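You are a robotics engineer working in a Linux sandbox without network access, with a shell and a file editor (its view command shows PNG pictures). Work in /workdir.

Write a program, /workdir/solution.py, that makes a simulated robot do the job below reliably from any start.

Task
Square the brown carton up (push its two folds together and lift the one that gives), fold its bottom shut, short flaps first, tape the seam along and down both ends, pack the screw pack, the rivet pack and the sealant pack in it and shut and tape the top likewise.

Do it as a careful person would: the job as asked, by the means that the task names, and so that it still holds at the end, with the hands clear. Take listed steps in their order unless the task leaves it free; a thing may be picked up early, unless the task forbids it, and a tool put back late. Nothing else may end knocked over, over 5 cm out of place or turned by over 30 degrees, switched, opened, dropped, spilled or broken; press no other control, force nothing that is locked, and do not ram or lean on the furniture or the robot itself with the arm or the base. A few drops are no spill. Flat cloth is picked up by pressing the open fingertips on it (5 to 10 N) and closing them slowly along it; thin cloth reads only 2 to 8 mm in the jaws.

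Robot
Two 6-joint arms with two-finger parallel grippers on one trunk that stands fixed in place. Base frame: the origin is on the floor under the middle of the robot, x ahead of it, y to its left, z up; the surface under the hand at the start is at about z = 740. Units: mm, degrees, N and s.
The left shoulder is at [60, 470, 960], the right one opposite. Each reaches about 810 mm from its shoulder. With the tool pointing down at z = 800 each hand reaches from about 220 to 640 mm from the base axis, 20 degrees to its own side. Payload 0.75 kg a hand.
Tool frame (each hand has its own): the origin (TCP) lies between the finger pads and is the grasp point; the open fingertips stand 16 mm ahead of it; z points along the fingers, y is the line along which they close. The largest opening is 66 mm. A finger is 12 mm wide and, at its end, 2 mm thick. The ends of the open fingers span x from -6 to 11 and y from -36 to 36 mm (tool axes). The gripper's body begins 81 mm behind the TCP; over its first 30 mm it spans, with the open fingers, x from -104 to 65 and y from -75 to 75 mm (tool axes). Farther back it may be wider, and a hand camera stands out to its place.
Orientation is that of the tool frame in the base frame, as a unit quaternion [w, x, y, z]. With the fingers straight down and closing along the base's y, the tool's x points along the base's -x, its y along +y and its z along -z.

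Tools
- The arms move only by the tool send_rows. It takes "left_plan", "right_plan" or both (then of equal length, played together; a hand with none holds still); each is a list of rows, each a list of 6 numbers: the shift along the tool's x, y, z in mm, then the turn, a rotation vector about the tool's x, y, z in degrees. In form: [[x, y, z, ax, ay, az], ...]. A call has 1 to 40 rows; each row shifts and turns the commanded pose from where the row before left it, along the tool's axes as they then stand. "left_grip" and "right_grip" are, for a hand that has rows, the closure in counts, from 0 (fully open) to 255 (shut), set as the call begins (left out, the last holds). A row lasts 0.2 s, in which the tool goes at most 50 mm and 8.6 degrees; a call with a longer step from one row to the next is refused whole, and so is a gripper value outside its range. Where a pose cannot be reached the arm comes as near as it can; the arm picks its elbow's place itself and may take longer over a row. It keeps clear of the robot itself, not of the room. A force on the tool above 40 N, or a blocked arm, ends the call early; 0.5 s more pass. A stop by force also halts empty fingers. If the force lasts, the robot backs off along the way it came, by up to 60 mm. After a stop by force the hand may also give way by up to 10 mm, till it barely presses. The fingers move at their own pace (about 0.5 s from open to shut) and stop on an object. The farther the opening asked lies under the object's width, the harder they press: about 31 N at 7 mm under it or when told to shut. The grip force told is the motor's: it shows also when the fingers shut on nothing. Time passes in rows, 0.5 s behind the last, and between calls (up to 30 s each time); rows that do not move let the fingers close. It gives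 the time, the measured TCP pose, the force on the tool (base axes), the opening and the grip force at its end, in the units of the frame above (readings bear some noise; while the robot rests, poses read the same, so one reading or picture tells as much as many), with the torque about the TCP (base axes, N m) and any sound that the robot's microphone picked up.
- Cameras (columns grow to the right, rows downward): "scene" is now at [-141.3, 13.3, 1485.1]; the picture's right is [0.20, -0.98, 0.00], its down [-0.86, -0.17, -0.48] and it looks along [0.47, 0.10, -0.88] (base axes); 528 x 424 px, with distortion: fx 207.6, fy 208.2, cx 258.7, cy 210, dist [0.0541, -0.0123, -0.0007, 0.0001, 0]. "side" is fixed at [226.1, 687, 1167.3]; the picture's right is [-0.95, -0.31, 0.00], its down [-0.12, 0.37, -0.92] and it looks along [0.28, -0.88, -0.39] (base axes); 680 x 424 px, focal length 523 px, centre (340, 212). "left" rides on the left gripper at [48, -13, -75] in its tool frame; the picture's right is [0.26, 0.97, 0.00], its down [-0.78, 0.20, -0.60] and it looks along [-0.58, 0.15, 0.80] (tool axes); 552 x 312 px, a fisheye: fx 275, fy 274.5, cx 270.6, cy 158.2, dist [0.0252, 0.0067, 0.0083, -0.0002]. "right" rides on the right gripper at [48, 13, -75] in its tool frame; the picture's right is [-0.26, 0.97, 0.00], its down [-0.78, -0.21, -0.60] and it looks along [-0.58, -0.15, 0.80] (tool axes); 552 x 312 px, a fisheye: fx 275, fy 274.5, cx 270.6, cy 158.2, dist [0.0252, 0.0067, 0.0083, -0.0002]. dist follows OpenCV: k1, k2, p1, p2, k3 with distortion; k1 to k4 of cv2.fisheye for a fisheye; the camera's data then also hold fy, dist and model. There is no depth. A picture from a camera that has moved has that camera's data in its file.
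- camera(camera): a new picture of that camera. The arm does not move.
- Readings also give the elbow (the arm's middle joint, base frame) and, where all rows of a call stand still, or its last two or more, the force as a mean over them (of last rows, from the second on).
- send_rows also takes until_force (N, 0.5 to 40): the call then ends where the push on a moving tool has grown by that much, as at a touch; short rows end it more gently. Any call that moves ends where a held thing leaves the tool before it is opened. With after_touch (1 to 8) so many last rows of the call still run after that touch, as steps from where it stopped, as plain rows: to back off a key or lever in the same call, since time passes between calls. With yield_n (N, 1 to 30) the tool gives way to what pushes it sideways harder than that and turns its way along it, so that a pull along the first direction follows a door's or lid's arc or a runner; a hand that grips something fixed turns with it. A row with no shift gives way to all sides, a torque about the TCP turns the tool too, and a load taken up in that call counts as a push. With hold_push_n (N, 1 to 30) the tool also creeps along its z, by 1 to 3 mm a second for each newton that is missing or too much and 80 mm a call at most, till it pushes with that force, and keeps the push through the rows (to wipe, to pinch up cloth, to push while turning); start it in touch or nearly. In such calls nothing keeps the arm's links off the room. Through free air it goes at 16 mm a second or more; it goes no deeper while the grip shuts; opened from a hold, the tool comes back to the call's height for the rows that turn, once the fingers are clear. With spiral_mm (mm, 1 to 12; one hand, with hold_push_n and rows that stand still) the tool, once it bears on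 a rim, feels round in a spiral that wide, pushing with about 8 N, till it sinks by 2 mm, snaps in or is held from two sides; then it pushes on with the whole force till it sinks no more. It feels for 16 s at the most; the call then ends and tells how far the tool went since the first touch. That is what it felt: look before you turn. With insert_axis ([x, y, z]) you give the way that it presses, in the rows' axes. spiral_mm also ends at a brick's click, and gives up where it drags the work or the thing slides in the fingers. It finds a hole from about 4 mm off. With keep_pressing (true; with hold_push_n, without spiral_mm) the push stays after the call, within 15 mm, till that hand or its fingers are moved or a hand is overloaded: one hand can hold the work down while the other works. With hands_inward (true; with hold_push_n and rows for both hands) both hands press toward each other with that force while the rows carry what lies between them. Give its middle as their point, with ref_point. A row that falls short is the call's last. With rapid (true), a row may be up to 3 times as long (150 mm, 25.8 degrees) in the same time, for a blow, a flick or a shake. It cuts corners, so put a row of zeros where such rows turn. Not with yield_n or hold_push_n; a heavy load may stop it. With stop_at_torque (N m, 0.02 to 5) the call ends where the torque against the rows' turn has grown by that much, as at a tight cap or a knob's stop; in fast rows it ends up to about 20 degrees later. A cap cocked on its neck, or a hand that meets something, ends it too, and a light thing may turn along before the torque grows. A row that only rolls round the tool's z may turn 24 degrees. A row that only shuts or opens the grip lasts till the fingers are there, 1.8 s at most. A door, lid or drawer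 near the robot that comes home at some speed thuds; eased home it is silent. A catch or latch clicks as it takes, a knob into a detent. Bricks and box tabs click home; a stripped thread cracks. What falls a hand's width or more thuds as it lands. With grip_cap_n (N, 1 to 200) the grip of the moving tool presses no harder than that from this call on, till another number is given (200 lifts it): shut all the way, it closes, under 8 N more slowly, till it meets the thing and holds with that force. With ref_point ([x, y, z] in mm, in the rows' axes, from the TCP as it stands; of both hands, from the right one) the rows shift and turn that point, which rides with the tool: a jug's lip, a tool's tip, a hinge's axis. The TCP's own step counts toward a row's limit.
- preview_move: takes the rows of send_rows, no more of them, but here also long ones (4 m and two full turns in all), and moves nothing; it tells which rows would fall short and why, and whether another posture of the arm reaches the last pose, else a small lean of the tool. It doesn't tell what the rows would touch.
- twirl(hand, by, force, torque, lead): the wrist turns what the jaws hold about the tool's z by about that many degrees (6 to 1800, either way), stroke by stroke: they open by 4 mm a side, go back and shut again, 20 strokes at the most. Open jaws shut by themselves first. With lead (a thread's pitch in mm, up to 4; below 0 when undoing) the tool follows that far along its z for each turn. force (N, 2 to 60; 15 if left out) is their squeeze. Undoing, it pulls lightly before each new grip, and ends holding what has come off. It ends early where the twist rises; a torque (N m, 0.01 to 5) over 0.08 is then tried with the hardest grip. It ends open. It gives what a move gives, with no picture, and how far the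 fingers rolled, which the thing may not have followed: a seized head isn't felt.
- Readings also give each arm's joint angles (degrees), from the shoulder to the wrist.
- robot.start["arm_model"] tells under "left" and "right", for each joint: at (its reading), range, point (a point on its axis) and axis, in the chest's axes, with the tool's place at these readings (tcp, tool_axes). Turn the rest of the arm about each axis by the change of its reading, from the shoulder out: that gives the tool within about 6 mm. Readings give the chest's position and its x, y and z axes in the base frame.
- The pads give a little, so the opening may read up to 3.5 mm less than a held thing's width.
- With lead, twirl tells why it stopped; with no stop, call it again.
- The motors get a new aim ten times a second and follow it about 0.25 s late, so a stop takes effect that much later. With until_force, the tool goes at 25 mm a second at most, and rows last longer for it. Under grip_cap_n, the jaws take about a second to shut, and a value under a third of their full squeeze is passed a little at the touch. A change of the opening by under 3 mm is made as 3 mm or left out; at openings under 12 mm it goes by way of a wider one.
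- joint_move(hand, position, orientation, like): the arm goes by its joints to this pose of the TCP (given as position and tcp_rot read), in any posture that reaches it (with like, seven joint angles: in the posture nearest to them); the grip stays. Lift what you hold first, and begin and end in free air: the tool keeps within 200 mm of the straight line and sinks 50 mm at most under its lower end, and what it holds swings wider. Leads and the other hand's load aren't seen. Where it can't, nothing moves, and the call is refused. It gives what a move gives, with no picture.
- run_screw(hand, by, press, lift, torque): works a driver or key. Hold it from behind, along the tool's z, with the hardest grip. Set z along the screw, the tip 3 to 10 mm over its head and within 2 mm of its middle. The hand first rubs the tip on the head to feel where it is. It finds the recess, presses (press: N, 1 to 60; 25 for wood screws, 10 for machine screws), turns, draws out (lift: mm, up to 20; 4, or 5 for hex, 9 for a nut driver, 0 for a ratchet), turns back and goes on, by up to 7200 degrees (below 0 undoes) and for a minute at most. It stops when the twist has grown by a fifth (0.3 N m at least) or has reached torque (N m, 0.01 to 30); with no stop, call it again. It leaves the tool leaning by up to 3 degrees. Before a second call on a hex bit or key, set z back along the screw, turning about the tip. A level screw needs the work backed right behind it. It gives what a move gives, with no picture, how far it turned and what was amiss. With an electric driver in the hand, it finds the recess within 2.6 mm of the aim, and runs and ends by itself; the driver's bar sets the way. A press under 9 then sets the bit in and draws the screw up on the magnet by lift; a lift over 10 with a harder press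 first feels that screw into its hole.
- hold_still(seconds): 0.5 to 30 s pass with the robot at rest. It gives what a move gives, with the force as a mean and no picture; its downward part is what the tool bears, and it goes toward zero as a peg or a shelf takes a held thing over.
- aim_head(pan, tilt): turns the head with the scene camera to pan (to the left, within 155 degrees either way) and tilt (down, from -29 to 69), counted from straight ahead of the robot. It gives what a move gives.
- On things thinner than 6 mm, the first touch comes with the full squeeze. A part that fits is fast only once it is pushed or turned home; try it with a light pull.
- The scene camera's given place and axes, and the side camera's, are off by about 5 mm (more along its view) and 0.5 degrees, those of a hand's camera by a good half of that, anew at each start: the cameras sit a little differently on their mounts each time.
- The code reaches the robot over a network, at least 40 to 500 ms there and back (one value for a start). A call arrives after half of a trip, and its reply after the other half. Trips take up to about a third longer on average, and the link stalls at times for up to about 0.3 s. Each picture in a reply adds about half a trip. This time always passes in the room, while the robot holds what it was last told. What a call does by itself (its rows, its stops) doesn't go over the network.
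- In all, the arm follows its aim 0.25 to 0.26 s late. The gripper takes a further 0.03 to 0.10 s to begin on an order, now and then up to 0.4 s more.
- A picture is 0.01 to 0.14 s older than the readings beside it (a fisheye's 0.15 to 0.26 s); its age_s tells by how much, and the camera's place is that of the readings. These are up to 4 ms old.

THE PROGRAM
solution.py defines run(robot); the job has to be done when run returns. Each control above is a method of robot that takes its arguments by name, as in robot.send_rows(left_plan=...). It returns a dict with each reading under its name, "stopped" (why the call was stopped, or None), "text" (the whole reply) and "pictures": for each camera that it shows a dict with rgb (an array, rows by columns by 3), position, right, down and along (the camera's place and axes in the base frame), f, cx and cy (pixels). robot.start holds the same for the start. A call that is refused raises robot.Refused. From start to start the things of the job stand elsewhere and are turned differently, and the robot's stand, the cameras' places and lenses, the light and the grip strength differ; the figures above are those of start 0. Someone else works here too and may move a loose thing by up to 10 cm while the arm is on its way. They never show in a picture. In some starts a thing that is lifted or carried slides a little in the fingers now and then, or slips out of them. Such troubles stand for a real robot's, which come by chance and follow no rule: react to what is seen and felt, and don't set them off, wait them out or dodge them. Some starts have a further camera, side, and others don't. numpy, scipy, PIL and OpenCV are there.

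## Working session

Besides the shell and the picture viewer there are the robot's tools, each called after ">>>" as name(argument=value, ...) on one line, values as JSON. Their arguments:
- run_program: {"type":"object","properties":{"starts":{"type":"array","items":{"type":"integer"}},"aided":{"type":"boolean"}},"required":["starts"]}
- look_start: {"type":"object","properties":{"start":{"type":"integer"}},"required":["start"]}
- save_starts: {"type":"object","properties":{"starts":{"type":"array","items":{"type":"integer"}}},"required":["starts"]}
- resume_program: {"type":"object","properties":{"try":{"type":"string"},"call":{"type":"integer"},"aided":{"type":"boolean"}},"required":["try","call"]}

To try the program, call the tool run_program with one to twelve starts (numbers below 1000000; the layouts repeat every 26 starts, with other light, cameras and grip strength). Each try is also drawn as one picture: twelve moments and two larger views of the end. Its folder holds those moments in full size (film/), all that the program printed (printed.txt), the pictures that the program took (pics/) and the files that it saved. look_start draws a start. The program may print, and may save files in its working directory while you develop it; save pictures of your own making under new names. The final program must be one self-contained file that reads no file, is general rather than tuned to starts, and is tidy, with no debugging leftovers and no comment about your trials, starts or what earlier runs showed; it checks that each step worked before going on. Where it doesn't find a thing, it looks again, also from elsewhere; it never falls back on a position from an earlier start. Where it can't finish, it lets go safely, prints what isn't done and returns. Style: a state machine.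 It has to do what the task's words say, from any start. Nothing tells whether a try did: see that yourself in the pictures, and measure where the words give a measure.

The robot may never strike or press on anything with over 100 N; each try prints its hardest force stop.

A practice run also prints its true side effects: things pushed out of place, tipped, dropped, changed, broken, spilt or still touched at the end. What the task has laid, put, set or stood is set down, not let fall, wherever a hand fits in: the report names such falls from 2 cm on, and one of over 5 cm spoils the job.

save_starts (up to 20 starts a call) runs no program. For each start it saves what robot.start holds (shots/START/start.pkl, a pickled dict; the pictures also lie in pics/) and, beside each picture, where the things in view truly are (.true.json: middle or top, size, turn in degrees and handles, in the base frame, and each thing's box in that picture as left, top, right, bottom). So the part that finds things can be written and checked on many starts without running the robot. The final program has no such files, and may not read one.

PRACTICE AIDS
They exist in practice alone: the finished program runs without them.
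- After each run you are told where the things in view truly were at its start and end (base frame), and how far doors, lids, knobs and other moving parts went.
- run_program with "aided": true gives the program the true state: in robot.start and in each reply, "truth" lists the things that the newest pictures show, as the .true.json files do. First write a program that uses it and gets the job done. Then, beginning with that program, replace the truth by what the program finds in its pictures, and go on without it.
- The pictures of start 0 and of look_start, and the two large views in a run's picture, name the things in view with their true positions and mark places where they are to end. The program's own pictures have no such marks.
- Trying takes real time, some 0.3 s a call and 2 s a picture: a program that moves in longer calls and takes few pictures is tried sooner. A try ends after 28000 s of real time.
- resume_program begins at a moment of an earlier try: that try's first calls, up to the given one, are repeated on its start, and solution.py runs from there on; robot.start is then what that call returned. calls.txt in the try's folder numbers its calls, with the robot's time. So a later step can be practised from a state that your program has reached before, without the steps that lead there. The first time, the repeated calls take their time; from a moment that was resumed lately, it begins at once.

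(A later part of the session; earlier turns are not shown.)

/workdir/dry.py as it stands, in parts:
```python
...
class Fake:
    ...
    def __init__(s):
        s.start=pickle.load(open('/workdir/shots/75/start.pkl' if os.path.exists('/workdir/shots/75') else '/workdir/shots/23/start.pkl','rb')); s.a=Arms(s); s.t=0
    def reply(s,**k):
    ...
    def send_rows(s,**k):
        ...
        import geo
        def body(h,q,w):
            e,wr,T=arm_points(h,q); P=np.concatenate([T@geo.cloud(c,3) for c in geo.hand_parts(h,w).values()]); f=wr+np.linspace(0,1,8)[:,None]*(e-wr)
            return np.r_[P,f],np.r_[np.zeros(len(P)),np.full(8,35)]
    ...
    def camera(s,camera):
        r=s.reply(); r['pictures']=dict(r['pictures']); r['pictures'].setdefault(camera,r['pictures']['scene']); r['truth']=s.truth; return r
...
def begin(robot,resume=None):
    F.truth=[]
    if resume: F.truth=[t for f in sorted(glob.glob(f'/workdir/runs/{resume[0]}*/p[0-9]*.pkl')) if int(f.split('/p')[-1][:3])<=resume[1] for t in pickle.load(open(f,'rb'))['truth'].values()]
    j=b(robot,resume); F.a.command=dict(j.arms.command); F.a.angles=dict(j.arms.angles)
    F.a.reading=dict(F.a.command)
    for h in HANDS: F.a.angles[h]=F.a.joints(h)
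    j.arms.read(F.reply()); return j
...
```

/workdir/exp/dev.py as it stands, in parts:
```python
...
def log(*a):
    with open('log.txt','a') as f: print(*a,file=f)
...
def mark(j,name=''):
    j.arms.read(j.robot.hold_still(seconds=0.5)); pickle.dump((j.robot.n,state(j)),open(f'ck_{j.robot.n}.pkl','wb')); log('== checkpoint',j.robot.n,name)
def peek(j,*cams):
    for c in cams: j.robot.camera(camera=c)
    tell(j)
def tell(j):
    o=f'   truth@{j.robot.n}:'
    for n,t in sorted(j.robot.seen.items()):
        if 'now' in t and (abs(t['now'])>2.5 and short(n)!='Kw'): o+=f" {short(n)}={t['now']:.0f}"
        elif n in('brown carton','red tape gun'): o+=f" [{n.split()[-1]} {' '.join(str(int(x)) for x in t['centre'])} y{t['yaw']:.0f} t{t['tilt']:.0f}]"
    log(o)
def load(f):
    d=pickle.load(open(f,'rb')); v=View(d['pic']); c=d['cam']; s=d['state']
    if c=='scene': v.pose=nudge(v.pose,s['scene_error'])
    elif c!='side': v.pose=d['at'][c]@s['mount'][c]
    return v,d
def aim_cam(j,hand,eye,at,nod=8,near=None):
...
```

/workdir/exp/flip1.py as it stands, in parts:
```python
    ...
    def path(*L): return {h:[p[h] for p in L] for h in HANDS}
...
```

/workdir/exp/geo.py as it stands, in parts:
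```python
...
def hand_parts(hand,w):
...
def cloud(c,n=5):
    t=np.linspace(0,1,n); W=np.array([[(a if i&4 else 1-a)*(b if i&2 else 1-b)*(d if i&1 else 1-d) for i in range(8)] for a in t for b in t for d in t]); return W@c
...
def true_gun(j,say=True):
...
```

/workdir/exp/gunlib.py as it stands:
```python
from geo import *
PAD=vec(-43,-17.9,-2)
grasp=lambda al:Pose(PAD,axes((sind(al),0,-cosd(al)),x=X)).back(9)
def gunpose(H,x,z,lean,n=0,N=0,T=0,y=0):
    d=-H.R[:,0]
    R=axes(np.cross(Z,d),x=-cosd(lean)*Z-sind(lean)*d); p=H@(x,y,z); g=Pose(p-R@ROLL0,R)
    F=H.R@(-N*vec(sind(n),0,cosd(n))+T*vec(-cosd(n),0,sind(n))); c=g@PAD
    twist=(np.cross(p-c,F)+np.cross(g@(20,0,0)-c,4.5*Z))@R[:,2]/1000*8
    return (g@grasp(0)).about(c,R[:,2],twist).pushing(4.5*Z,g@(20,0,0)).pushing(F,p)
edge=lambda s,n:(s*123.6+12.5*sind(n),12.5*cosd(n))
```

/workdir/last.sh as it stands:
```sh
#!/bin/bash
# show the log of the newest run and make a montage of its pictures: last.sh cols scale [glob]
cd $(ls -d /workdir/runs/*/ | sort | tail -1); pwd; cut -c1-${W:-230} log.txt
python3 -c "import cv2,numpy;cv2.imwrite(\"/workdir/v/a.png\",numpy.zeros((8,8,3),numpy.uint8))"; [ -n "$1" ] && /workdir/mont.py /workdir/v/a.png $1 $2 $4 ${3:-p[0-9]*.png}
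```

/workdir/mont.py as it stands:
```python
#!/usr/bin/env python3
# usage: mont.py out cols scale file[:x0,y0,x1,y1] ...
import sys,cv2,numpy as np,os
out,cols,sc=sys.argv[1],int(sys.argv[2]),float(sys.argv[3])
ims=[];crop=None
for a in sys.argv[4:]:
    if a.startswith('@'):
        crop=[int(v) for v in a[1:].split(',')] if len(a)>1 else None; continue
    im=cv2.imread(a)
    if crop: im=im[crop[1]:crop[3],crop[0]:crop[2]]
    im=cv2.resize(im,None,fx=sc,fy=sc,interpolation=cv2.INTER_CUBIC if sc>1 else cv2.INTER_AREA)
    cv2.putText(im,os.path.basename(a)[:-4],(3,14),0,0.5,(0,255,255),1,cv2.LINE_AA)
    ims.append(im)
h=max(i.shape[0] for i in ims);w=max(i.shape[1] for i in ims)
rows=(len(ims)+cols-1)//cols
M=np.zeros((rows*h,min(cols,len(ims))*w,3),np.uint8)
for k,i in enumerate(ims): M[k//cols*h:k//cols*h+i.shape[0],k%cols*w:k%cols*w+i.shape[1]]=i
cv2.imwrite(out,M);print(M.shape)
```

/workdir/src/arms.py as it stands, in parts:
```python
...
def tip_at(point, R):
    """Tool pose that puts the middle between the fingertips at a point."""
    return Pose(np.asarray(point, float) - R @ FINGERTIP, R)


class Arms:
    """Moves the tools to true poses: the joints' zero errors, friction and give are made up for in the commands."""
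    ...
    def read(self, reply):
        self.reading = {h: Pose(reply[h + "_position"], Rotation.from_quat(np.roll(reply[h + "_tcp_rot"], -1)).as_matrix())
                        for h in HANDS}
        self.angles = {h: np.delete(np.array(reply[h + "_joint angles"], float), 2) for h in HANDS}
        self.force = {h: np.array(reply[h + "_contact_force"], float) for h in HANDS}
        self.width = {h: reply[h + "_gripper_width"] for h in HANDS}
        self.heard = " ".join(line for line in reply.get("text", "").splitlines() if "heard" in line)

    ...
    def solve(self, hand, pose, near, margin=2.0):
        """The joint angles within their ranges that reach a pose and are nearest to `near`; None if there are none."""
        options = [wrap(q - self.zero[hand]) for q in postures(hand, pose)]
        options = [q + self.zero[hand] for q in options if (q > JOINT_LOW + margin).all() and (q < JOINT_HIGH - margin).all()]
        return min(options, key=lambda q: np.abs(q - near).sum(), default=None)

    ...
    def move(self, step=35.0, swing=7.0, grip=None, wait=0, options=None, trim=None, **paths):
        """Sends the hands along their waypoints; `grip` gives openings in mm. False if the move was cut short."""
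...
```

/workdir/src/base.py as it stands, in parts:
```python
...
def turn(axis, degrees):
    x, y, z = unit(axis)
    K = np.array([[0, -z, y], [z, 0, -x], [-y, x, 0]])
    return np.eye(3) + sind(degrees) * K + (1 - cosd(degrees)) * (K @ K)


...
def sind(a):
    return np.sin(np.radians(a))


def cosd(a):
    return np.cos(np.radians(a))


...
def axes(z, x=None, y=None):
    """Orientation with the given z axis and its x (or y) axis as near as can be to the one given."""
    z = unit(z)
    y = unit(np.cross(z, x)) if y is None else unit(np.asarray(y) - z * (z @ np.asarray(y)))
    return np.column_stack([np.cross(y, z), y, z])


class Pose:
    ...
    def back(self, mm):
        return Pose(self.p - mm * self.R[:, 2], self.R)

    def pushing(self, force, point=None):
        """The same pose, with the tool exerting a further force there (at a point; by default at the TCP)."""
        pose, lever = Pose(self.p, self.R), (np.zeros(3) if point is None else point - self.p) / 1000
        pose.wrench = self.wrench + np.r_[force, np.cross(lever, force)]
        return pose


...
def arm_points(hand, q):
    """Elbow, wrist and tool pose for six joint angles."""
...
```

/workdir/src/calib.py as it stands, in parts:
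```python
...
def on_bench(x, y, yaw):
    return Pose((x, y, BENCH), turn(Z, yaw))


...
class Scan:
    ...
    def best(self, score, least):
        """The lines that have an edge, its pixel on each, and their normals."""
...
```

View /workdir/v/a.png

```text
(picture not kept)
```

```bash
cd /workdir && python3 - <<'E'
import cv2,numpy as np
d='runs/045_start75/'
def c(f,x0,y0,x1,y1,k,g=.7):
    im=cv2.imread(d+f)[y0:y1,x0:x1]; im=(255*(im/255.)**g).astype(np.uint8); return cv2.resize(im,None,fx=k,fy=k,interpolation=cv2.INTER_CUBIC)
A=c('p352_left.png',170,0,370,220,3); B=c('p353_scene.png',210,100,320,210,6)
cv2.imwrite('v/a.png',np.hstack([A,B]))
E
ls runs/045_start75/film; cat runs/045_start75/printed.txt | head
```

```text
00_526s.png
01_526s.png
02_554s.png
03_554s.png
04_554s.png
05_554s.png
06_555s.png
07_555s.png
08_555s.png
09_555s.png
10_555s.png
11_555s.png
```

View /workdir/v/a.png

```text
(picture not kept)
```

```bash
cd /workdir
cat > solution.py <<'E'
import sys; sys.path.insert(0,'/workdir/exp')
from gunlib import *
def run(robot):
    j=begin(robot,('043',327)); a=j.arms; H=j.H
    def see(c='side'): j.robot.camera(camera=c); 'red tape gun' in j.robot.seen and true_gun(j)
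    def go(*pts,step=10): log(pts[-1]); a.move(right=[gunpose(H,*p) for p in pts],step=step,swing=4)
    go((20,40,-5))
    for N in (0.5,1.5,3,4.5):
        go((90,40,-5),(90,12.5,-5,0,N)); go((15,12.5,-5,0,N,1))
    for L in (-25,-45,-55,-65,-75): go((15,12.5,L,0,4,0)); see()
    go((-10,40,-65)); see()
    go((15,80,-20)); go((15,100,-20)); go((15,120,-20)); go((15,140,-20)); go((200,140,0))
    a.move(left=a.aim('left').back(100)); a.move(left=aim_cam(j,'left',H@(-60,0,200),H@(0,0,0))); peek(j,'left','side')
E
./dry.py
```

```text
Traceback (most recent call last):
  File "/workdir/./dry.py", line 47, in <module>
    runpy.run_path('/workdir/solution.py')['run'](F); print('dry ok, time',round(F.t))
    ~~~~~~~~~~~~~~~~~~~~~~~~~~~~~~~~~~~~~~~~~~~~~^^^
  File "/workdir/solution.py", line 13, in run
    a.move(left=a.aim('left').back(100)); a.move(left=aim_cam(j,'left',H@(-60,0,200),H@(0,0,0))); peek(j,'left','side')
                                                      ~~~~~~~^^^^^^^^^^^^^^^^^^^^^^^^^^^^^^^^^^
  File "/workdir/exp/dev.py", line 68, in aim_cam
    return best[1]
           ~~~~^^^
TypeError: 'NoneType' object is not subscriptable
```

>>> resume_program(try="043_start75", call=327, aided=true)

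```text
start 75: the program crashed; ended at 643 s after 37 calls; force stops 0; side effects: parcel gun is still touched; picture: runs/046_start75/film.png
truly, at the start (base frame, mm): brown carton middle [426.0, -145.0, 742.0], turned -90.0 degrees; screw pack middle [327.0, 110.0, 760.0], turned -103.0 degrees; brown carton inside top [382.0, -145.0, 828.0], turned -90.0 degrees; rivet pack middle [467.0, 156.0, 758.0], turned -95.0 degrees; sealant pack middle [556.0, 111.0, 757.0], turned -10.0 degrees; brown carton left wall middle [426.0, -110.0, 749.0], turned to 2.0 degrees (shut 90.0, open 0.0); brown carton left bottom flap middle [336.0, -110.0, 749.0], turned to 0.0 degrees (shut 90.0, open 0.0); brown carton front bottom flap middle [333.0, -145.0, 742.0], turned to 0.0 degrees (shut 90.0, open 0.0); brown carton back wall middle [427.0, -315.0, 752.0], turned to 178.0 degrees (shut 90.0, open 0.0); brown carton back bottom flap middle [334.0, -315.0, 752.0], turned to 0.0 degrees (shut 90.0, open 0.0); brown carton left top flap middle [516.0, -109.0, 749.0], turned to 0.0 degrees (shut 90.0, open 0.0); brown carton front top flap middle [520.0, -144.0, 742.0], turned to 0.0 degrees (shut 90.0, open 0.0); brown carton right bottom flap middle [338.0, -350.0, 745.0], turned to -0.0 degrees (shut 90.0, open 0.0); brown carton right wall middle [428.0, -350.0, 745.0], turned to 2.0 degrees (shut 90.0, open 0.0); brown carton back top flap middle [521.0, -314.0, 752.0], turned to 0.0 degrees (shut 90.0, open 0.0); brown carton right top flap middle [517.0, -349.0, 745.0], turned to -0.0 degrees (shut 90.0, open 0.0)
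truly, at the end (base frame, mm): brown carton middle [320.0, -212.0, 876.0], turned -77.0 degrees; screw pack middle [319.0, 133.0, 760.0], turned -83.0 degrees; brown carton inside top [405.0, -192.0, 921.0], turned -77.0 degrees; rivet pack middle [467.0, 156.0, 758.0], turned -95.0 degrees; sealant pack middle [556.0, 111.0, 757.0], turned -10.0 degrees; red tape gun middle [458.0, -451.0, 1217.0], turned -149.0 degrees; brown carton left bottom flap middle [388.0, -113.0, 923.0], turned to 90.0 degrees (shut 90.0, open 0.0); brown carton left wall middle [377.0, -71.0, 876.0], turned to 91.7 degrees (shut 90.0, open 0.0); brown carton back bottom flap middle [446.0, -178.0, 927.0], turned to 90.3 degrees (shut 90.0, open 0.0); brown carton front bottom flap middle [362.0, -202.0, 927.0], turned to 90.3 degrees (shut 90.0, open 0.0); brown carton left top flap middle [377.0, -72.0, 787.0], turned to 0.7 degrees (shut 90.0, open 0.0); brown carton right bottom flap middle [421.0, -267.0, 923.0], turned to 90.0 degrees (shut 90.0, open 0.0); brown carton back top flap middle [489.0, -168.0, 783.0], turned to -1.0 degrees (shut 90.0, open 0.0); brown carton front top flap middle [321.0, -211.0, 783.0], turned to 1.4 degrees (shut 90.0, open 0.0); brown carton right wall middle [432.0, -309.0, 876.0], turned to 91.7 degrees (shut 90.0, open 0.0); brown carton right top flap middle [431.0, -309.0, 787.0], turned to 0.1 degrees (shut 90.0, open 0.0)
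truly, parts that move: brown carton left wall turns from 90 (shut) to 0 (open) degrees: 2 at the start, 2 to 91.7 on the way, 91.7 at the end; brown carton left bottom flap turns from 90 (shut) to 0 (open) degrees: 0 at the start, 0 to 90 on the way, 90 at the end; brown carton front bottom flap turns from 90 (shut) to 0 (open) degrees: 0 at the start, 0 to 90.3 on the way, 90.3 at the end; brown carton back wall turns from 90 (shut) to 0 (open) degrees: 178 at the start, 178 to 178 on the way, 178 at the end; brown carton back bottom flap turns from 90 (shut) to 0 (open) degrees: 0 at the start, 0 to 90.3 on the way, 90.3 at the end; brown carton left top flap turns from 90 (shut) to 0 (open) degrees: 0 at the start, 0 to 0.8 on the way, 0.7 at the end; brown carton front top flap turns from 90 (shut) to 0 (open) degrees: 0 at the start, 0 to 1.4 on the way, 1.4 at the end; brown carton right bottom flap turns from 90 (shut) to 0 (open) degrees: -0 at the start, -0 to 90 on the way, 90 at the end
Traceback (most recent call last):
  File "solution.py", line 13, in run
    a.move(left=a.aim('left').back(100)); a.move(left=aim_cam(j,'left',H@(-60,0,200),H@(0,0,0))); peek(j,'left','side')
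                                                      ~~~~~~~^^^^^^^^^^^^^^^^^^^^^^^^^^^^^^^^^^
  File "/workdir/exp/dev.py", line 68, in aim_cam
    return best[1]
           ~~~~^^^
TypeError: 'NoneType' object is not subscriptable
```

```bash
cd /workdir && ./last.sh 3 0.7 | sed 's/Kbf=90//;s/fbf=90 lbf=90 lw=92//;s/rbf=90 rw=92//'
```

```text
/workdir/runs/046_start75
(20, 40, -5)
#328 t511 R[412 -273 1157] e[-3 2 8] a1 F[2 3 -4] w22
(90, 12.5, -5, 0, 0.5)
#329 t514 R[429 -342 1125] e[-1 2 3] a1 F[-1 1 2] w22 heard: snap, rip
(15, 12.5, -5, 0, 0.5, 1)
#330 t516 R[413 -268 1124] e[0 2 2] a1 F[-2 -4 -3] w22 heard: rip
(90, 12.5, -5, 0, 1.5)
#331 t519 R[429 -343 1126] e[-1 1 4] a1 F[0 0 3] w22 heard: snap, rip, snap, rip
(15, 12.5, -5, 0, 1.5, 1)
#332 t521 R[412 -269 1125] e[-1 2 3] a1 F[-2 -3 -2] w22 heard: rip
(90, 12.5, -5, 0, 3)
#333 t524 R[429 -343 1125] e[-1 1 3] a1 F[1 -1 4] w22 heard: rip, snap, rip
(15, 12.5, -5, 0, 3, 1)
#334 t526 R[413 -269 1124] e[0 1 2] a1 F[-3 -4 0] w22 heard: rip, rip
(90, 12.5, -5, 0, 4.5)
#335 t529 R[428 -343 1125] e[-2 0 3] a1 F[0 1 5] w22 heard: snap, rip
(15, 12.5, -5, 0, 4.5, 1)
#336 t532 R[413 -270 1124] e[0 1 2] a1 F[-2 -4 0] w22 heard: rip, rip
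(15, 12.5, -25, 0, 4, 0)
#337 t534 R[424 -327 1098] e[-2 1 4] a1 F[3 4 1] w22
      gun al,z,x [-0.  3.  0.] tcp [-46. -17.   6.] roller [13. -3. 13.] lean -25 axis [ 0. -0.]
(15, 12.5, -45, 0, 4, 0)
#339 t536 R[436 -371 1057] e[-1 1 9] a1 F[0 1 7] w22
      gun al,z,x [-2.  5.  0.] tcp [-45. -17.   6.] roller [10. -4. 22.] lean -46 axis [ 1. -0.]
(15, 12.5, -55, 0, 4, 0)
#341 t538 R[444 -397 1041] e[4 -9 22] a4 F[1 -3 16] w23
      gun al,z,x [-4.  8.  1.] tcp [-44. -17.   6.] roller [18. -2. 46.] lean -59 axis [ 1. -0.]
(15, 12.5, -65, 0, 4, 0)
#343 t539 R[452 -425 1013] e[9 -26 24] a6 F[3 -10 18] w26
      gun al,z,x [-8. 15.  1.] tcp [-42. -18.   5.] roller [37. -6. 74.] lean -77 axis [ 2. -1.]
(15, 12.5, -75, 0, 4, 0)
#345 t541 R[455 -444 977] e[11 -39 20] a8 F[6 -12 18] w29 heard: snap
      gun al,z,x [-8. 22.  3.] tcp [-39. -18.   6.] roller [64. -4. 95.] lean -94 axis [ 1. -1.]
(-10, 40, -65)
#347 t543 R[443 -397 1031] e[5 -22 14] a4 F[2 -9 -3] w22
      gun al,z,x [-5. -1.  0.] tcp [-37. -16.   6.] roller [18. -2. 61.] lean -66 axis [ 0. -0.]
(15, 80, -20)
#349 t548 R[421 -313 1175] e[-3 1 4] a1 F[1 0 -7] w22
(15, 100, -20)
#350 t549 R[420 -313 1196] e[-3 2 5] a1 F[1 0 -6] w22
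(15, 120, -20)
#351 t550 R[420 -313 1216] e[-3 1 5] a1 F[1 0 -7] w22
(15, 140, -20)
#352 t551 R[418 -313 1236] e[-5 2 5] a1 F[1 0 -8] w22
(200, 140, 0)
#363 t641 R[446 -435 1252] e[-5 0 -1] a2 F[-4 2 -7] w22
#364 t643 L[366 -43 1021] e[-2 1 -1] a1 F[4 -8 1] w66
(594, 1428, 3)
```

View /workdir/v/a.png

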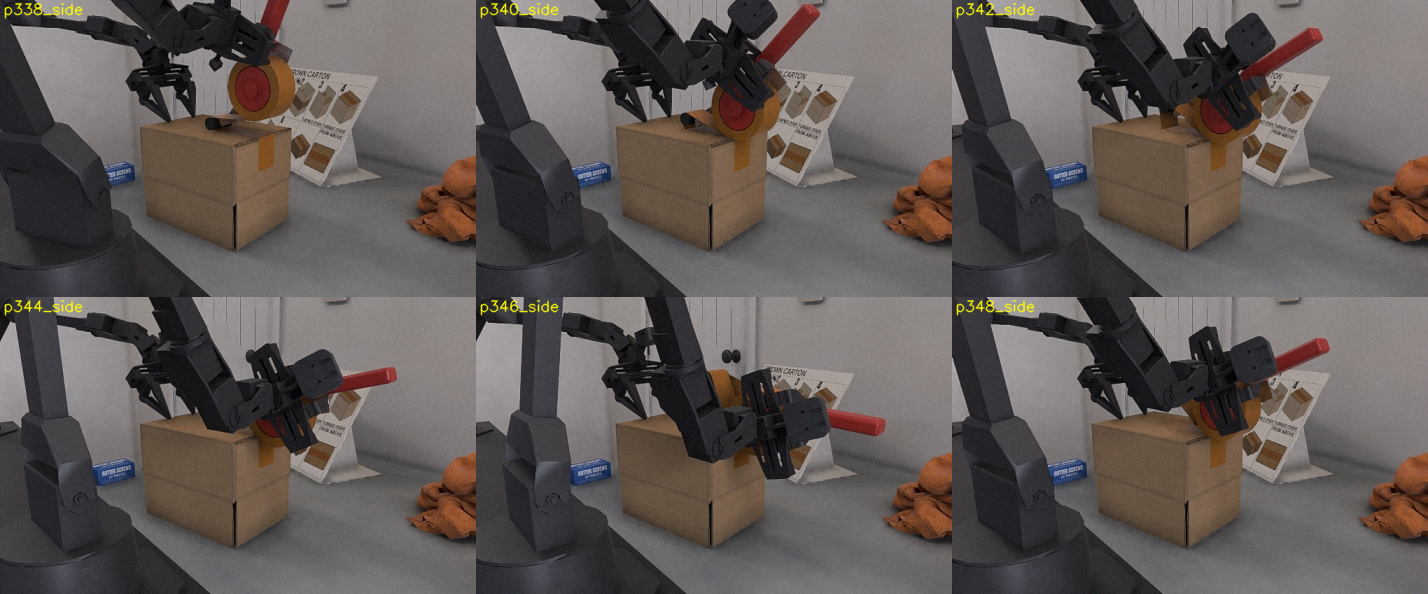

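```bash
cd /workdir
sed -i 's#/1000\*8#/1000*12#' exp/gunlib.py
cat > solution.py <<'E'
import sys; sys.path.insert(0,'/workdir/exp')
from gunlib import *
def run(robot):
    j=begin(robot,('043',334)); a=j.arms; H=j.H
    def see(c='side'): j.robot.camera(camera=c); 'red tape gun' in j.robot.seen and true_gun(j)
    def go(*pts,step=6): a.move(right=[gunpose(H,*p) for p in pts],step=step,swing=4); see()
    Q=lambda x,y,h,t=26:H@tip_at((x,y,h),axes((sind(t),0,-cosd(t)),x=-X))
    go((-104,12.5,80,0,2))
    a.move(left=[a.solve('left',Q(-110,-55,90),PARK),Q(-70,-50,25)],grip=dict(left=44)); a.move(left=[Q(-70,-50,2),Q(-70,-50,2).pushing(-18*Z)],step=6); see()
    go((-120,12.5,80,0,4))
    go((*edge(-1,-30),80,-30,4))
    go((*edge(-1,-60),78,-60,5))
    go((*edge(-1,-90),75,-90,6))
    go((-136,-25,65,-90,7))
    go((-136,-55,52,-90,7)); tell(j)
    go((-136,-55,52),(-250,-55,60),step=15)
    a.move(left=[Q(-70,-50,2),Q(-110,-55,90),PARK]); go((-250,60,0),(120,80,0),step=25); mark(j)
    a.move(left=aim_cam(j,'left',H@(-290,0,110),H@(-110,0,-10))); peek(j,'left')
E
./dry.py -v
```

```text
t4 r [ 338 63 1007] [ 81 40 80 79 -72 -137] |J5|>68Traceback (most recent call last):
  File "/workdir/./dry.py", line 47, in <module>
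    runpy.run_path('/workdir/solution.py')['run'](F); print('dry ok, time',round(F.t))
    ~~~~~~~~~~~~~~~~~~~~~~~~~~~~~~~~~~~~~~~~~~~~~^^^
  File "/workdir/solution.py", line 9, in run
    a.move(left=[a.solve('left',Q(-110,-55,90),PARK),Q(-70,-50,25)],grip=dict(left=44)); a.move(left=[Q(-70,-50,2),Q(-70,-50,2).pushing(-18*Z)],step=6); see()
    ~~~~~~^^^^^^^^^^^^^^^^^^^^^^^^^^^^^^^^^^^^^^^^^^^^^^^^^^^^^^^^^^^^^^^^^^^^^^^^^^^^^
  File "/workdir/exp/dev.py", line 28, in _logged
    P=a.robot; P.ex=[]; ok=_move(a,*p,**k); o=f"#{P.n} t{P.clock:.0f}"
                           ~~~~~^^^^^^^^^^
  File "/workdir/src/arms.py", line 101, in move
    lines, ends = self.plan({h: p if isinstance(p, list) else [p] for h, p in paths.items()}, step, swing, trim or {})
                  ~~~~~~~~~^^^^^^^^^^^^^^^^^^^^^^^^^^^^^^^^^^^^^^^^^^^^^^^^^^^^^^^^^^^^^^^^^^^^^^^^^^^^^^^^^^^^^^^^^^^
  File "/workdir/src/arms.py", line 89, in plan
    for h, rows in self.leg(now, goals, step, swing).items():
                   ~~~~~~~~^^^^^^^^^^^^^^^^^^^^^^^^^
  File "/workdir/src/arms.py", line 73, in leg
    after = now[h] + share * (goal - now[h])
                              ~~~~~^~~~~~~~
TypeError: unsupported operand type(s) for -: 'NoneType' and 'float'
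```

```bash
cd /workdir && sed -i 's/t=26/t=35/' solution.py && ./dry.py -v 2>&1 | tail -16
```

```text
    ~~^^^^^^^^^^^^^^^^^^^^^^^^^^^^^^^^^^^^^
  File "/workdir/solution.py", line 6, in go
    def go(*pts,step=6): a.move(right=[gunpose(H,*p) for p in pts],step=step,swing=4); see()
                         ~~~~~~^^^^^^^^^^^^^^^^^^^^^^^^^^^^^^^^^^^^^^^^^^^^^^^^^^^^^^
  File "/workdir/exp/dev.py", line 28, in _logged
    P=a.robot; P.ex=[]; ok=_move(a,*p,**k); o=f"#{P.n} t{P.clock:.0f}"
                           ~~~~~^^^^^^^^^^
  File "/workdir/src/arms.py", line 101, in move
    lines, ends = self.plan({h: p if isinstance(p, list) else [p] for h, p in paths.items()}, step, swing, trim or {})
                  ~~~~~~~~~^^^^^^^^^^^^^^^^^^^^^^^^^^^^^^^^^^^^^^^^^^^^^^^^^^^^^^^^^^^^^^^^^^^^^^^^^^^^^^^^^^^^^^^^^^^
  File "/workdir/src/arms.py", line 89, in plan
    for h, rows in self.leg(now, goals, step, swing).items():
                   ~~~~~~~~^^^^^^^^^^^^^^^^^^^^^^^^^
  File "/workdir/src/arms.py", line 71, in leg
    raise Trouble(f"the {h} hand cannot get to {goal.p.round()}")
dev.Trouble: the right hand cannot get to [310. 175. 995.]
```

```bash
cd /workdir && sed -i 's/go((-136,-55,52),(-250,-55,60),step=15)/go((-136,-55,52),(-150,-55,52),step=15)/; s/go((-250,60,0),(120,80,0),step=25)/go((-250,-45,10),step=15); go((-220,60,0),(120,80,0),step=25)/' solution.py && ./dry.py -v 2>&1 | tail -18
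```

```text
t15 !! arms gap -27
t15 r [ 338 84 1001] [ 81 44 71 81 -72 -140] |J5|>72
t16 !! arms gap -27
t16 r [ 344 82 1003] [ 80 45 71 82 -72 -143] |J5|>72
t17 !! arms gap -28
t17 r [ 348 76 1013] [ 80 43 72 81 -72 -149] |J5|>72
t18 !! arms gap -29
t18 r [ 355 55 1022] [ 79 39 78 80 -72 -139] |J5|>72
t20 !! arms gap -29
t20 r [ 362 26 1023] [ 77 34 87 78 -72 -125] |J5|>72
t21 !! arms gap -29
t21 r [ 341 58 1018] [ 80 38 81 79 -72 -114] |J5|>71
t28 !! arms gap -16
t28 l [ 370 466 1176] [ -2 -17 87 3 94 -1] |J5|>53
t31 r [ 347 27 1084] [ 79 27 86 80 -69 -75] |J5|>69
t36 r [ 430 -364 1205] [ 20 -32 132 37 -14 -37] |J5|>14
t40 l [ 372 -2 1000] [ 43 29 73 49 65 -24] |J5|>65
dry ok, time 40
```

```bash
cd /workdir && cat >> exp/geo.py <<'E'
_BODY={}
def body(h,q,w):
    "spheres for an arm: centres, radii, names"
    e,wr,T=arm_points(h,q); k=(h,round(w))
    if k not in _BODY:
        P=hand_parts(h,w); _BODY[k]=np.concatenate([cloud(c,3) for c in P.values()]),[n for n in P for _ in range(27)]
    P,N=_BODY[k]; f=wr+np.linspace(0,1,8)[:,None]*(e-wr)
    return np.r_[T@P,f],np.r_[np.zeros(len(P)),np.full(8,32)],N+['fore']*8
def apart(A,B):
    D=np.linalg.norm(A[0][:,None]-B[0],axis=2)-A[1][:,None]-B[1]; i,k=np.unravel_index(D.argmin(),D.shape); return round(D[i,k]),A[2][i]+'/'+B[2][k]
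_G=np.array([(37+50*cosd(t),9+50*sind(t),z) for t in range(0,360,20) for z in(-25,0,25)]+[(x,-18,z) for x in range(-150,-20,20) for z in(-18,18)]+[(141,-51,z) for z in(-25,0,25)])
def gunbody(G): return G@_G,np.full(len(_G),6),['gun']*len(_G)
E
python3 - <<'E'
s=open('/workdir/dry.py').read()
i=s.index("        def body"); k=s.index("        if '-v'")
s=s[:i]+"""        best=min(geo.apart(*[geo.body(h,QQ[h][i] if h in QQ else s.a.angles[h],s.a.width[h]) for h in HANDS]) for i in range(n))
        if best[0]<25: print(f't{s.t:.0f} !! arms gap',*best)
"""+s[k:]
open('/workdir/dry.py','w').write(s)
E
cat > /tmp/t.py <<'E'
import sys; sys.path.insert(0,'/workdir/exp')
from gunlib import *
class R: start=pickle.load(open('/workdir/shots/23/start.pkl','rb'))
a=Arms(R)
for c in ((408,-207,-77),(420,-160,-78),(440,-130,-70)):
  for top in (188,102):
    H=on_bench(*c)+top*Z
    for L in (55,70,85):
        P=[(-104,12.5,L,0,2),(*edge(-1,-30),L,-30,4),(-136,0,L-3,-90,6),(-136,-55,52,-90,7)]
        T=[gunpose(H,*p) for p in P]; q=[a.solve('right',t,vec(80,40,80,80,-70,-130)) for t in T]
        if any(x is None for x in q): print(c,top,L,'unreach'); continue
        B=[body('right',x,22) for x in q]+[gunbody(t@grasp(0).inv()) for t in T]
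        res=[]
        for x,y,t,az,eye in itertools.product((-90,-40,10),(-50,0,50),(20,28,36,44),(-40,-15,10,35),(-1,)):
            U=H@tip_at((x,y,0),turn(Z,az)@axes((sind(t),0,-cosd(t)),x=eye*X)); l=a.solve('left',U,PARK)
            if l is None or l[2]<30: continue
            b=body('left',l,44); res.append((*min(apart(b,o) for o in B),x,y,t,az,eye))
        print(c,top,L,'wristz',int(min(arm_points('right',x)[1][2] for x in q)),sorted(res)[::-1][:2])
E
python3 /tmp/t.py
```

```text
(408, -207, -77) 188 55 wristz 1012 [(-20, 'fore/gun', -90, 50, 44, -15, -1), (-22, 'fore/d405', -90, -50, 36, 10, -1)]
(408, -207, -77) 188 70 wristz 1012 [(-2, 'fore/rail', -90, -50, 44, 35, -1), (-4, 'fore/rail', -90, -50, 36, 35, -1)]
(408, -207, -77) 188 85 wristz 986 [(0, 'rail/gun', -90, -50, 44, 35, -1), (0, 'fing+/gun', -90, -50, 36, 35, -1)]
(408, -207, -77) 102 55 wristz 926 [(-22, 'fore/d405', -90, -50, 20, 10, -1), (-22, 'fore/arm405', -90, -50, 44, 35, -1)]
(408, -207, -77) 102 70 wristz 926 [(6, 'fore/rail', -40, -50, 44, 35, -1), (0, 'fing+/gun', -90, -50, 36, 35, -1)]
(408, -207, -77) 102 85 wristz 900 [(6, 'rail/gun', -40, -50, 44, 35, -1), (0, 'rail/gun', -90, -50, 44, 35, -1)]
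(420, -160, -78) 188 55 wristz 1012 [(-21, 'fore/d405', -90, 0, 20, 10, -1), (-22, 'fore/gun', -90, 50, 28, 35, -1)]
(420, -160, -78) 188 70 wristz 1012 [(6, 'rail/gun', -40, -50, 44, 35, -1), (4, 'rail/gun', -40, -50, 36, 35, -1)]
(420, -160, -78) 188 85 wristz 986 [(6, 'rail/gun', -40, -50, 44, 35, -1), (4, 'rail/gun', -40, -50, 36, 35, -1)]
(420, -160, -78) 102 55 wristz 926 [(-10, 'fore/gun', -90, 0, 20, 10, -1), (-11, 'fore/gun', -90, 50, 20, 35, -1)]
(420, -160, -78) 102 70 wristz 926 [(18, 'fore/wrist', 10, -50, 44, 35, -1), (9, 'rail/gun', -40, -50, 28, 35, -1)]
(420, -160, -78) 102 85 unreach
(440, -130, -70) 188 55 wristz 1012 [(-1, 'fore/gun', -90, 50, 44, -40, -1), (-10, 'fore/gun', -90, 0, 20, 10, -1)]
(440, -130, -70) 188 70 wristz 1012 [(2, 'fore/rail', -40, -50, 44, 35, -1), (-1, 'fore/rail', -90, -50, 36, 35, -1)]
(440, -130, -70) 188 85 wristz 986 [(6, 'rail/gun', -40, -50, 44, 35, -1), (4, 'rail/gun', -40, -50, 36, 35, -1)]
(440, -130, -70) 102 55 wristz 926 [(-1, 'fore/gun', -90, 50, 44, -40, -1), (-4, 'fore/gun', -90, 0, 20, 35, -1)]
(440, -130, -70) 102 70 wristz 926 [(9, 'rail/gun', -40, -50, 28, 35, -1), (6, 'rail/gun', -40, -50, 44, 35, -1)]
(440, -130, -70) 102 85 wristz 900 [(21, 'fore/rail', 10, -50, 44, 35, -1), (16, 'fore/rail', 10, -50, 36, 10, -1)]
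```

```bash
cd /workdir && cat > /tmp/t.py <<'E'
import sys; sys.path.insert(0,'/workdir/exp')
from gunlib import *
class R: start=pickle.load(open('/workdir/shots/23/start.pkl','rb'))
a=Arms(R)
for c in ((408,-207,-77),(420,-160,-78),(420,-130,-72),(420,-140,-62)):
  for top in (188,102):
    H=on_bench(*c)+top*Z
    for L in (48,):
        P=[(-104,12.5,20,0,2),(*edge(-1,-30),30,-30,4),(-136,0,L-3,-90,6),(-136,-55,L,-90,7)]
        T=[gunpose(H,*p) for p in P]; q=[a.solve('right',t,vec(80,40,80,80,-70,-130)) for t in T]
        if any(x is None for x in q): print(c,top,L,'unreach'); continue
        B=[body('right',x,22) for x in q]+[gunbody(t@grasp(0).inv()) for t in T]
        B=[(np.concatenate([b[0] for b in B]),np.concatenate([b[1] for b in B]),sum([b[2] for b in B],[]))]
        res=[]
        for x,y,t,az,eye in itertools.product((-95,-50),(55,),(35,45,55,65,75),(-20,-35,-50,-65),(-1,)):
            U=H@tip_at((x,y,0),turn(Z,az)@axes((sind(t),0,-cosd(t)),x=eye*X)); l=a.solve('left',U,PARK)
            if l is None or l[2]<30: continue
            b=body('left',l,30); res.append((*min(apart(b,o) for o in B),x,y,t,az,int(l[2])))
        print(c,top,L,'wristz',int(min(arm_points('right',x)[1][2] for x in q)),sorted(res)[::-1][:3])
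E
python3 /tmp/t.py
```

```text
(408, -207, -77) 188 48 wristz 1021 [(12, 'tip-/gun', -95, 55, 75, -35, 32), (4, 'rail/gun', -95, 55, 75, -20, 62), (1, 'rail/gun', -50, 55, 65, -20, 32)]
(408, -207, -77) 102 48 wristz 935 [(4, 'rail/gun', -95, 55, 75, -20, 61), (0, 'rail/gun', -95, 55, 55, -20, 53), (-1, 'fore/gun', -95, 55, 45, -20, 43)]
(420, -160, -78) 188 48 wristz 1021 [(12, 'tip-/gun', -95, 55, 75, -35, 43), (12, 'tip-/gun', -95, 55, 65, -35, 39), (4, 'rail/gun', -95, 55, 75, -20, 68)]
(420, -160, -78) 102 48 wristz 935 [(12, 'tip-/gun', -95, 55, 65, -35, 41), (6, 'fore/gun', -95, 55, 55, -35, 38), (4, 'rail/gun', -95, 55, 75, -20, 67)]
(420, -130, -72) 188 48 wristz 1021 [(19, 'fore/gun', -50, 55, 75, -35, 51), (15, 'tip-/gun', -95, 55, 75, -50, 40), (15, 'tip-/gun', -95, 55, 65, -50, 38)]
(420, -130, -72) 102 48 wristz 935 [(17, 'fore/gun', -50, 55, 65, -35, 49), (16, 'fore/gun', -50, 55, 75, -35, 50), (15, 'tip-/gun', -95, 55, 65, -50, 40)]
(420, -140, -62) 188 48 wristz 1021 [(28, 'tip-/gun', -50, 55, 75, -50, 45), (27, 'tip-/gun', -50, 55, 65, -50, 41), (25, 'tip-/gun', -50, 55, 55, -50, 32)]
(420, -140, -62) 102 48 wristz 935 [(27, 'tip-/gun', -50, 55, 65, -50, 43), (25, 'tip-/gun', -50, 55, 55, -50, 39), (19, 'tip-/gun', -50, 55, 75, -35, 68)]
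```

```bash
cd /workdir && cat > solution.py <<'E'
import sys; sys.path.insert(0,'/workdir/exp')
from gunlib import *
def run(robot):
    j=begin(robot,('043',327)); a=j.arms; H=j.H
    def see(c='side'): j.robot.camera(camera=c); 'red tape gun' in j.robot.seen and true_gun(j)
    def go(*pts,step=6): a.move(right=[gunpose(H,*p) for p in pts],step=step,swing=4); see()
    Q=lambda x,y,h,t=72,az=-32:H@tip_at((x,y,h),turn(Z,az)@axes((sind(t),0,-cosd(t)),x=-X))
    a.move(left=[Q(-95,0,4,40,0),Q(-105,0,40,40,0),a.solve('left',Q(-95,58,35),PARK)],grip=dict(left=30)); a.move(left=[Q(-95,58,7),Q(-95,58,7).pushing(-18*Z)],step=6); see()
    go((-110,12.5,20,0,5),step=12)
    go((-123,12.5,25,0,5))
    go((*edge(-1,-30),30,-30,5))
    go((*edge(-1,-60),38,-60,5))
    go((*edge(-1,-90),45,-90,5))
    go((-136,-25,48,-90,5))
    go((-136,-55,48,-90,5)); tell(j)
    go((-136,-55,48),(-150,-55,48),step=15)
    a.move(left=[Q(-95,58,7),Q(-95,58,25),Q(-200,110,25),Q(-400,110,60)]); a.move(left=PARK); go((-250,-45,10),step=15); go((-220,60,0),(120,80,0),step=25); mark(j)
    a.move(left=aim_cam(j,'left',H@(-290,0,110),H@(-110,0,-10))); peek(j,'left')
E
./dry.py -v 2>&1 | tail -22
```

```text
t3 l [463 -81 979] [ 39 59 38 77 67 -92] |J5|>42
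t6 l [458 -73 891] [ 39 63 43 75 65 -96] |J5|>65
t9 r [ 370 -71 1121] [ 72 9 106 77 -63 -82] |J5|>47
t11 r [ 363 -43 1117] [ 75 13 100 79 -65 -88] |J5|>64
t12 r [ 363 -26 1111] [ 75 17 96 80 -66 -100] |J5|>65
t14 r [ 361 -1 1098] [ 76 22 90 80 -68 -113] |J5|>67
t16 r [ 358 18 1085] [ 77 27 86 80 -69 -124] |J5|>68
t18 r [ 357 26 1054] [ 78 31 86 79 -71 -122] |J5|>70
t20 r [ 356 24 1019] [ 78 33 89 77 -71 -117] |J5|>71
t21 r [ 341 49 1027] [ 80 36 83 78 -71 -110] |J5|>71
t24 l [ 436 227 1009] [ 8 22 98 73 88 -124] |J5|>65
t30 l [ 372 466 1182] [ -2 -17 85 3 94 -1] |J5|>88
t32 r [ 345 28 1085] [ 79 27 86 80 -69 -75] |J5|>69
t38 r [ 430 -364 1205] [ 20 -32 132 37 -14 -37] |J5|>14
t42 l [ 372 -2 1000] [ 43 29 73 49 65 -24] |J5|>65
dry ok, time 42
```

```bash
cd /workdir && sed -i 's/pushing(-18\*Z)/pushing(-14*Z)/' solution.py
```

```text
(no output)
```

>>> resume_program(try="043_start75", call=327, aided=true)

```text
start 75: the program ran to its end; ended at 554 s after 28 calls; force stops 0; side effects: parcel gun is still touched; picture: runs/047_start75/film.png
truly, at the start (base frame, mm): brown carton middle [426.0, -145.0, 742.0], turned -90.0 degrees; screw pack middle [327.0, 110.0, 760.0], turned -103.0 degrees; brown carton inside top [382.0, -145.0, 828.0], turned -90.0 degrees; rivet pack middle [467.0, 156.0, 758.0], turned -95.0 degrees; sealant pack middle [556.0, 111.0, 757.0], turned -10.0 degrees; brown carton left wall middle [426.0, -110.0, 749.0], turned to 2.0 degrees (shut 90.0, open 0.0); brown carton left bottom flap middle [336.0, -110.0, 749.0], turned to 0.0 degrees (shut 90.0, open 0.0); brown carton front bottom flap middle [333.0, -145.0, 742.0], turned to 0.0 degrees (shut 90.0, open 0.0); brown carton back wall middle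 [427.0, -315.0, 752.0], turned to 178.0 degrees (shut 90.0, open 0.0); brown carton back bottom flap middle [334.0, -315.0, 752.0], turned to 0.0 degrees (shut 90.0, open 0.0); brown carton left top flap middle [516.0, -109.0, 749.0], turned to 0.0 degrees (shut 90.0, open 0.0); brown carton front top flap middle [520.0, -144.0, 742.0], turned to 0.0 degrees (shut 90.0, open 0.0); brown carton right bottom flap middle [338.0, -350.0, 745.0], turned to -0.0 degrees (shut 90.0, open 0.0); brown carton right wall middle [428.0, -350.0, 745.0], turned to 2.0 degrees (shut 90.0, open 0.0); brown carton back top flap middle [521.0, -314.0, 752.0], turned to 0.0 degrees (shut 90.0, open 0.0); brown carton right top flap middle [517.0, -349.0, 745.0], turned to -0.0 degrees (shut 90.0, open 0.0)
truly, at the end (base frame, mm): brown carton middle [325.0, -223.0, 876.0], turned -78.0 degrees; screw pack middle [319.0, 133.0, 760.0], turned -83.0 degrees; brown carton inside top [410.0, -205.0, 921.0], turned -78.0 degrees; rivet pack middle [467.0, 156.0, 758.0], turned -95.0 degrees; sealant pack middle [556.0, 111.0, 757.0], turned -10.0 degrees; red tape gun middle [442.0, -371.0, 1143.0], turned 8.0 degrees; brown carton left wall middle [385.0, -83.0, 876.0], turned to 91.7 degrees (shut 90.0, open 0.0); brown carton left bottom flap middle [395.0, -125.0, 923.0], turned to 90.0 degrees (shut 90.0, open 0.0); brown carton back bottom flap middle [452.0, -191.0, 927.0], turned to 90.0 degrees (shut 90.0, open 0.0); brown carton front bottom flap middle [367.0, -214.0, 927.0], turned to 90.3 degrees (shut 90.0, open 0.0); brown carton left top flap middle [385.0, -84.0, 787.0], turned to 0.8 degrees (shut 90.0, open 0.0); brown carton right bottom flap middle [424.0, -280.0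, 923.0], turned to 90.0 degrees (shut 90.0, open 0.0); brown carton back top flap middle [493.0, -183.0, 783.0], turned to 1.0 degrees (shut 90.0, open 0.0); brown carton front top flap middle [325.0, -223.0, 783.0], turned to 0.2 degrees (shut 90.0, open 0.0); brown carton right wall middle [434.0, -322.0, 876.0], turned to 91.7 degrees (shut 90.0, open 0.0); brown carton right top flap middle [434.0, -322.0, 787.0], turned to 0.1 degrees (shut 90.0, open 0.0)
truly, parts that move: brown carton left wall turns from 90 (shut) to 0 (open) degrees: 2 at the start, 2 to 91.7 on the way, 91.7 at the end; brown carton left bottom flap turns from 90 (shut) to 0 (open) degrees: 0 at the start, 0 to 90 on the way, 90 at the end; brown carton front bottom flap turns from 90 (shut) to 0 (open) degrees: 0 at the start, 0 to 90.3 on the way, 90.3 at the end; brown carton back wall turns from 90 (shut) to 0 (open) degrees: 178 at the start, 88.3 to 178 on the way, 88.3 at the end; brown carton back bottom flap turns from 90 (shut) to 0 (open) degrees: 0 at the start, 0 to 90 on the way, 90 at the end; brown carton left top flap turns from 90 (shut) to 0 (open) degrees: 0 at the start, 0 to 0.8 on the way, 0.8 at the end; brown carton front top flap turns from 90 (shut) to 0 (open) degrees: 0 at the start, 0 to 1.3 on the way, 0.2 at the end; brown carton right bottom flap turns from 90 (shut) to 0 (open) degrees: -0 at the start, -0 to 90 on the way, 90 at the end
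```

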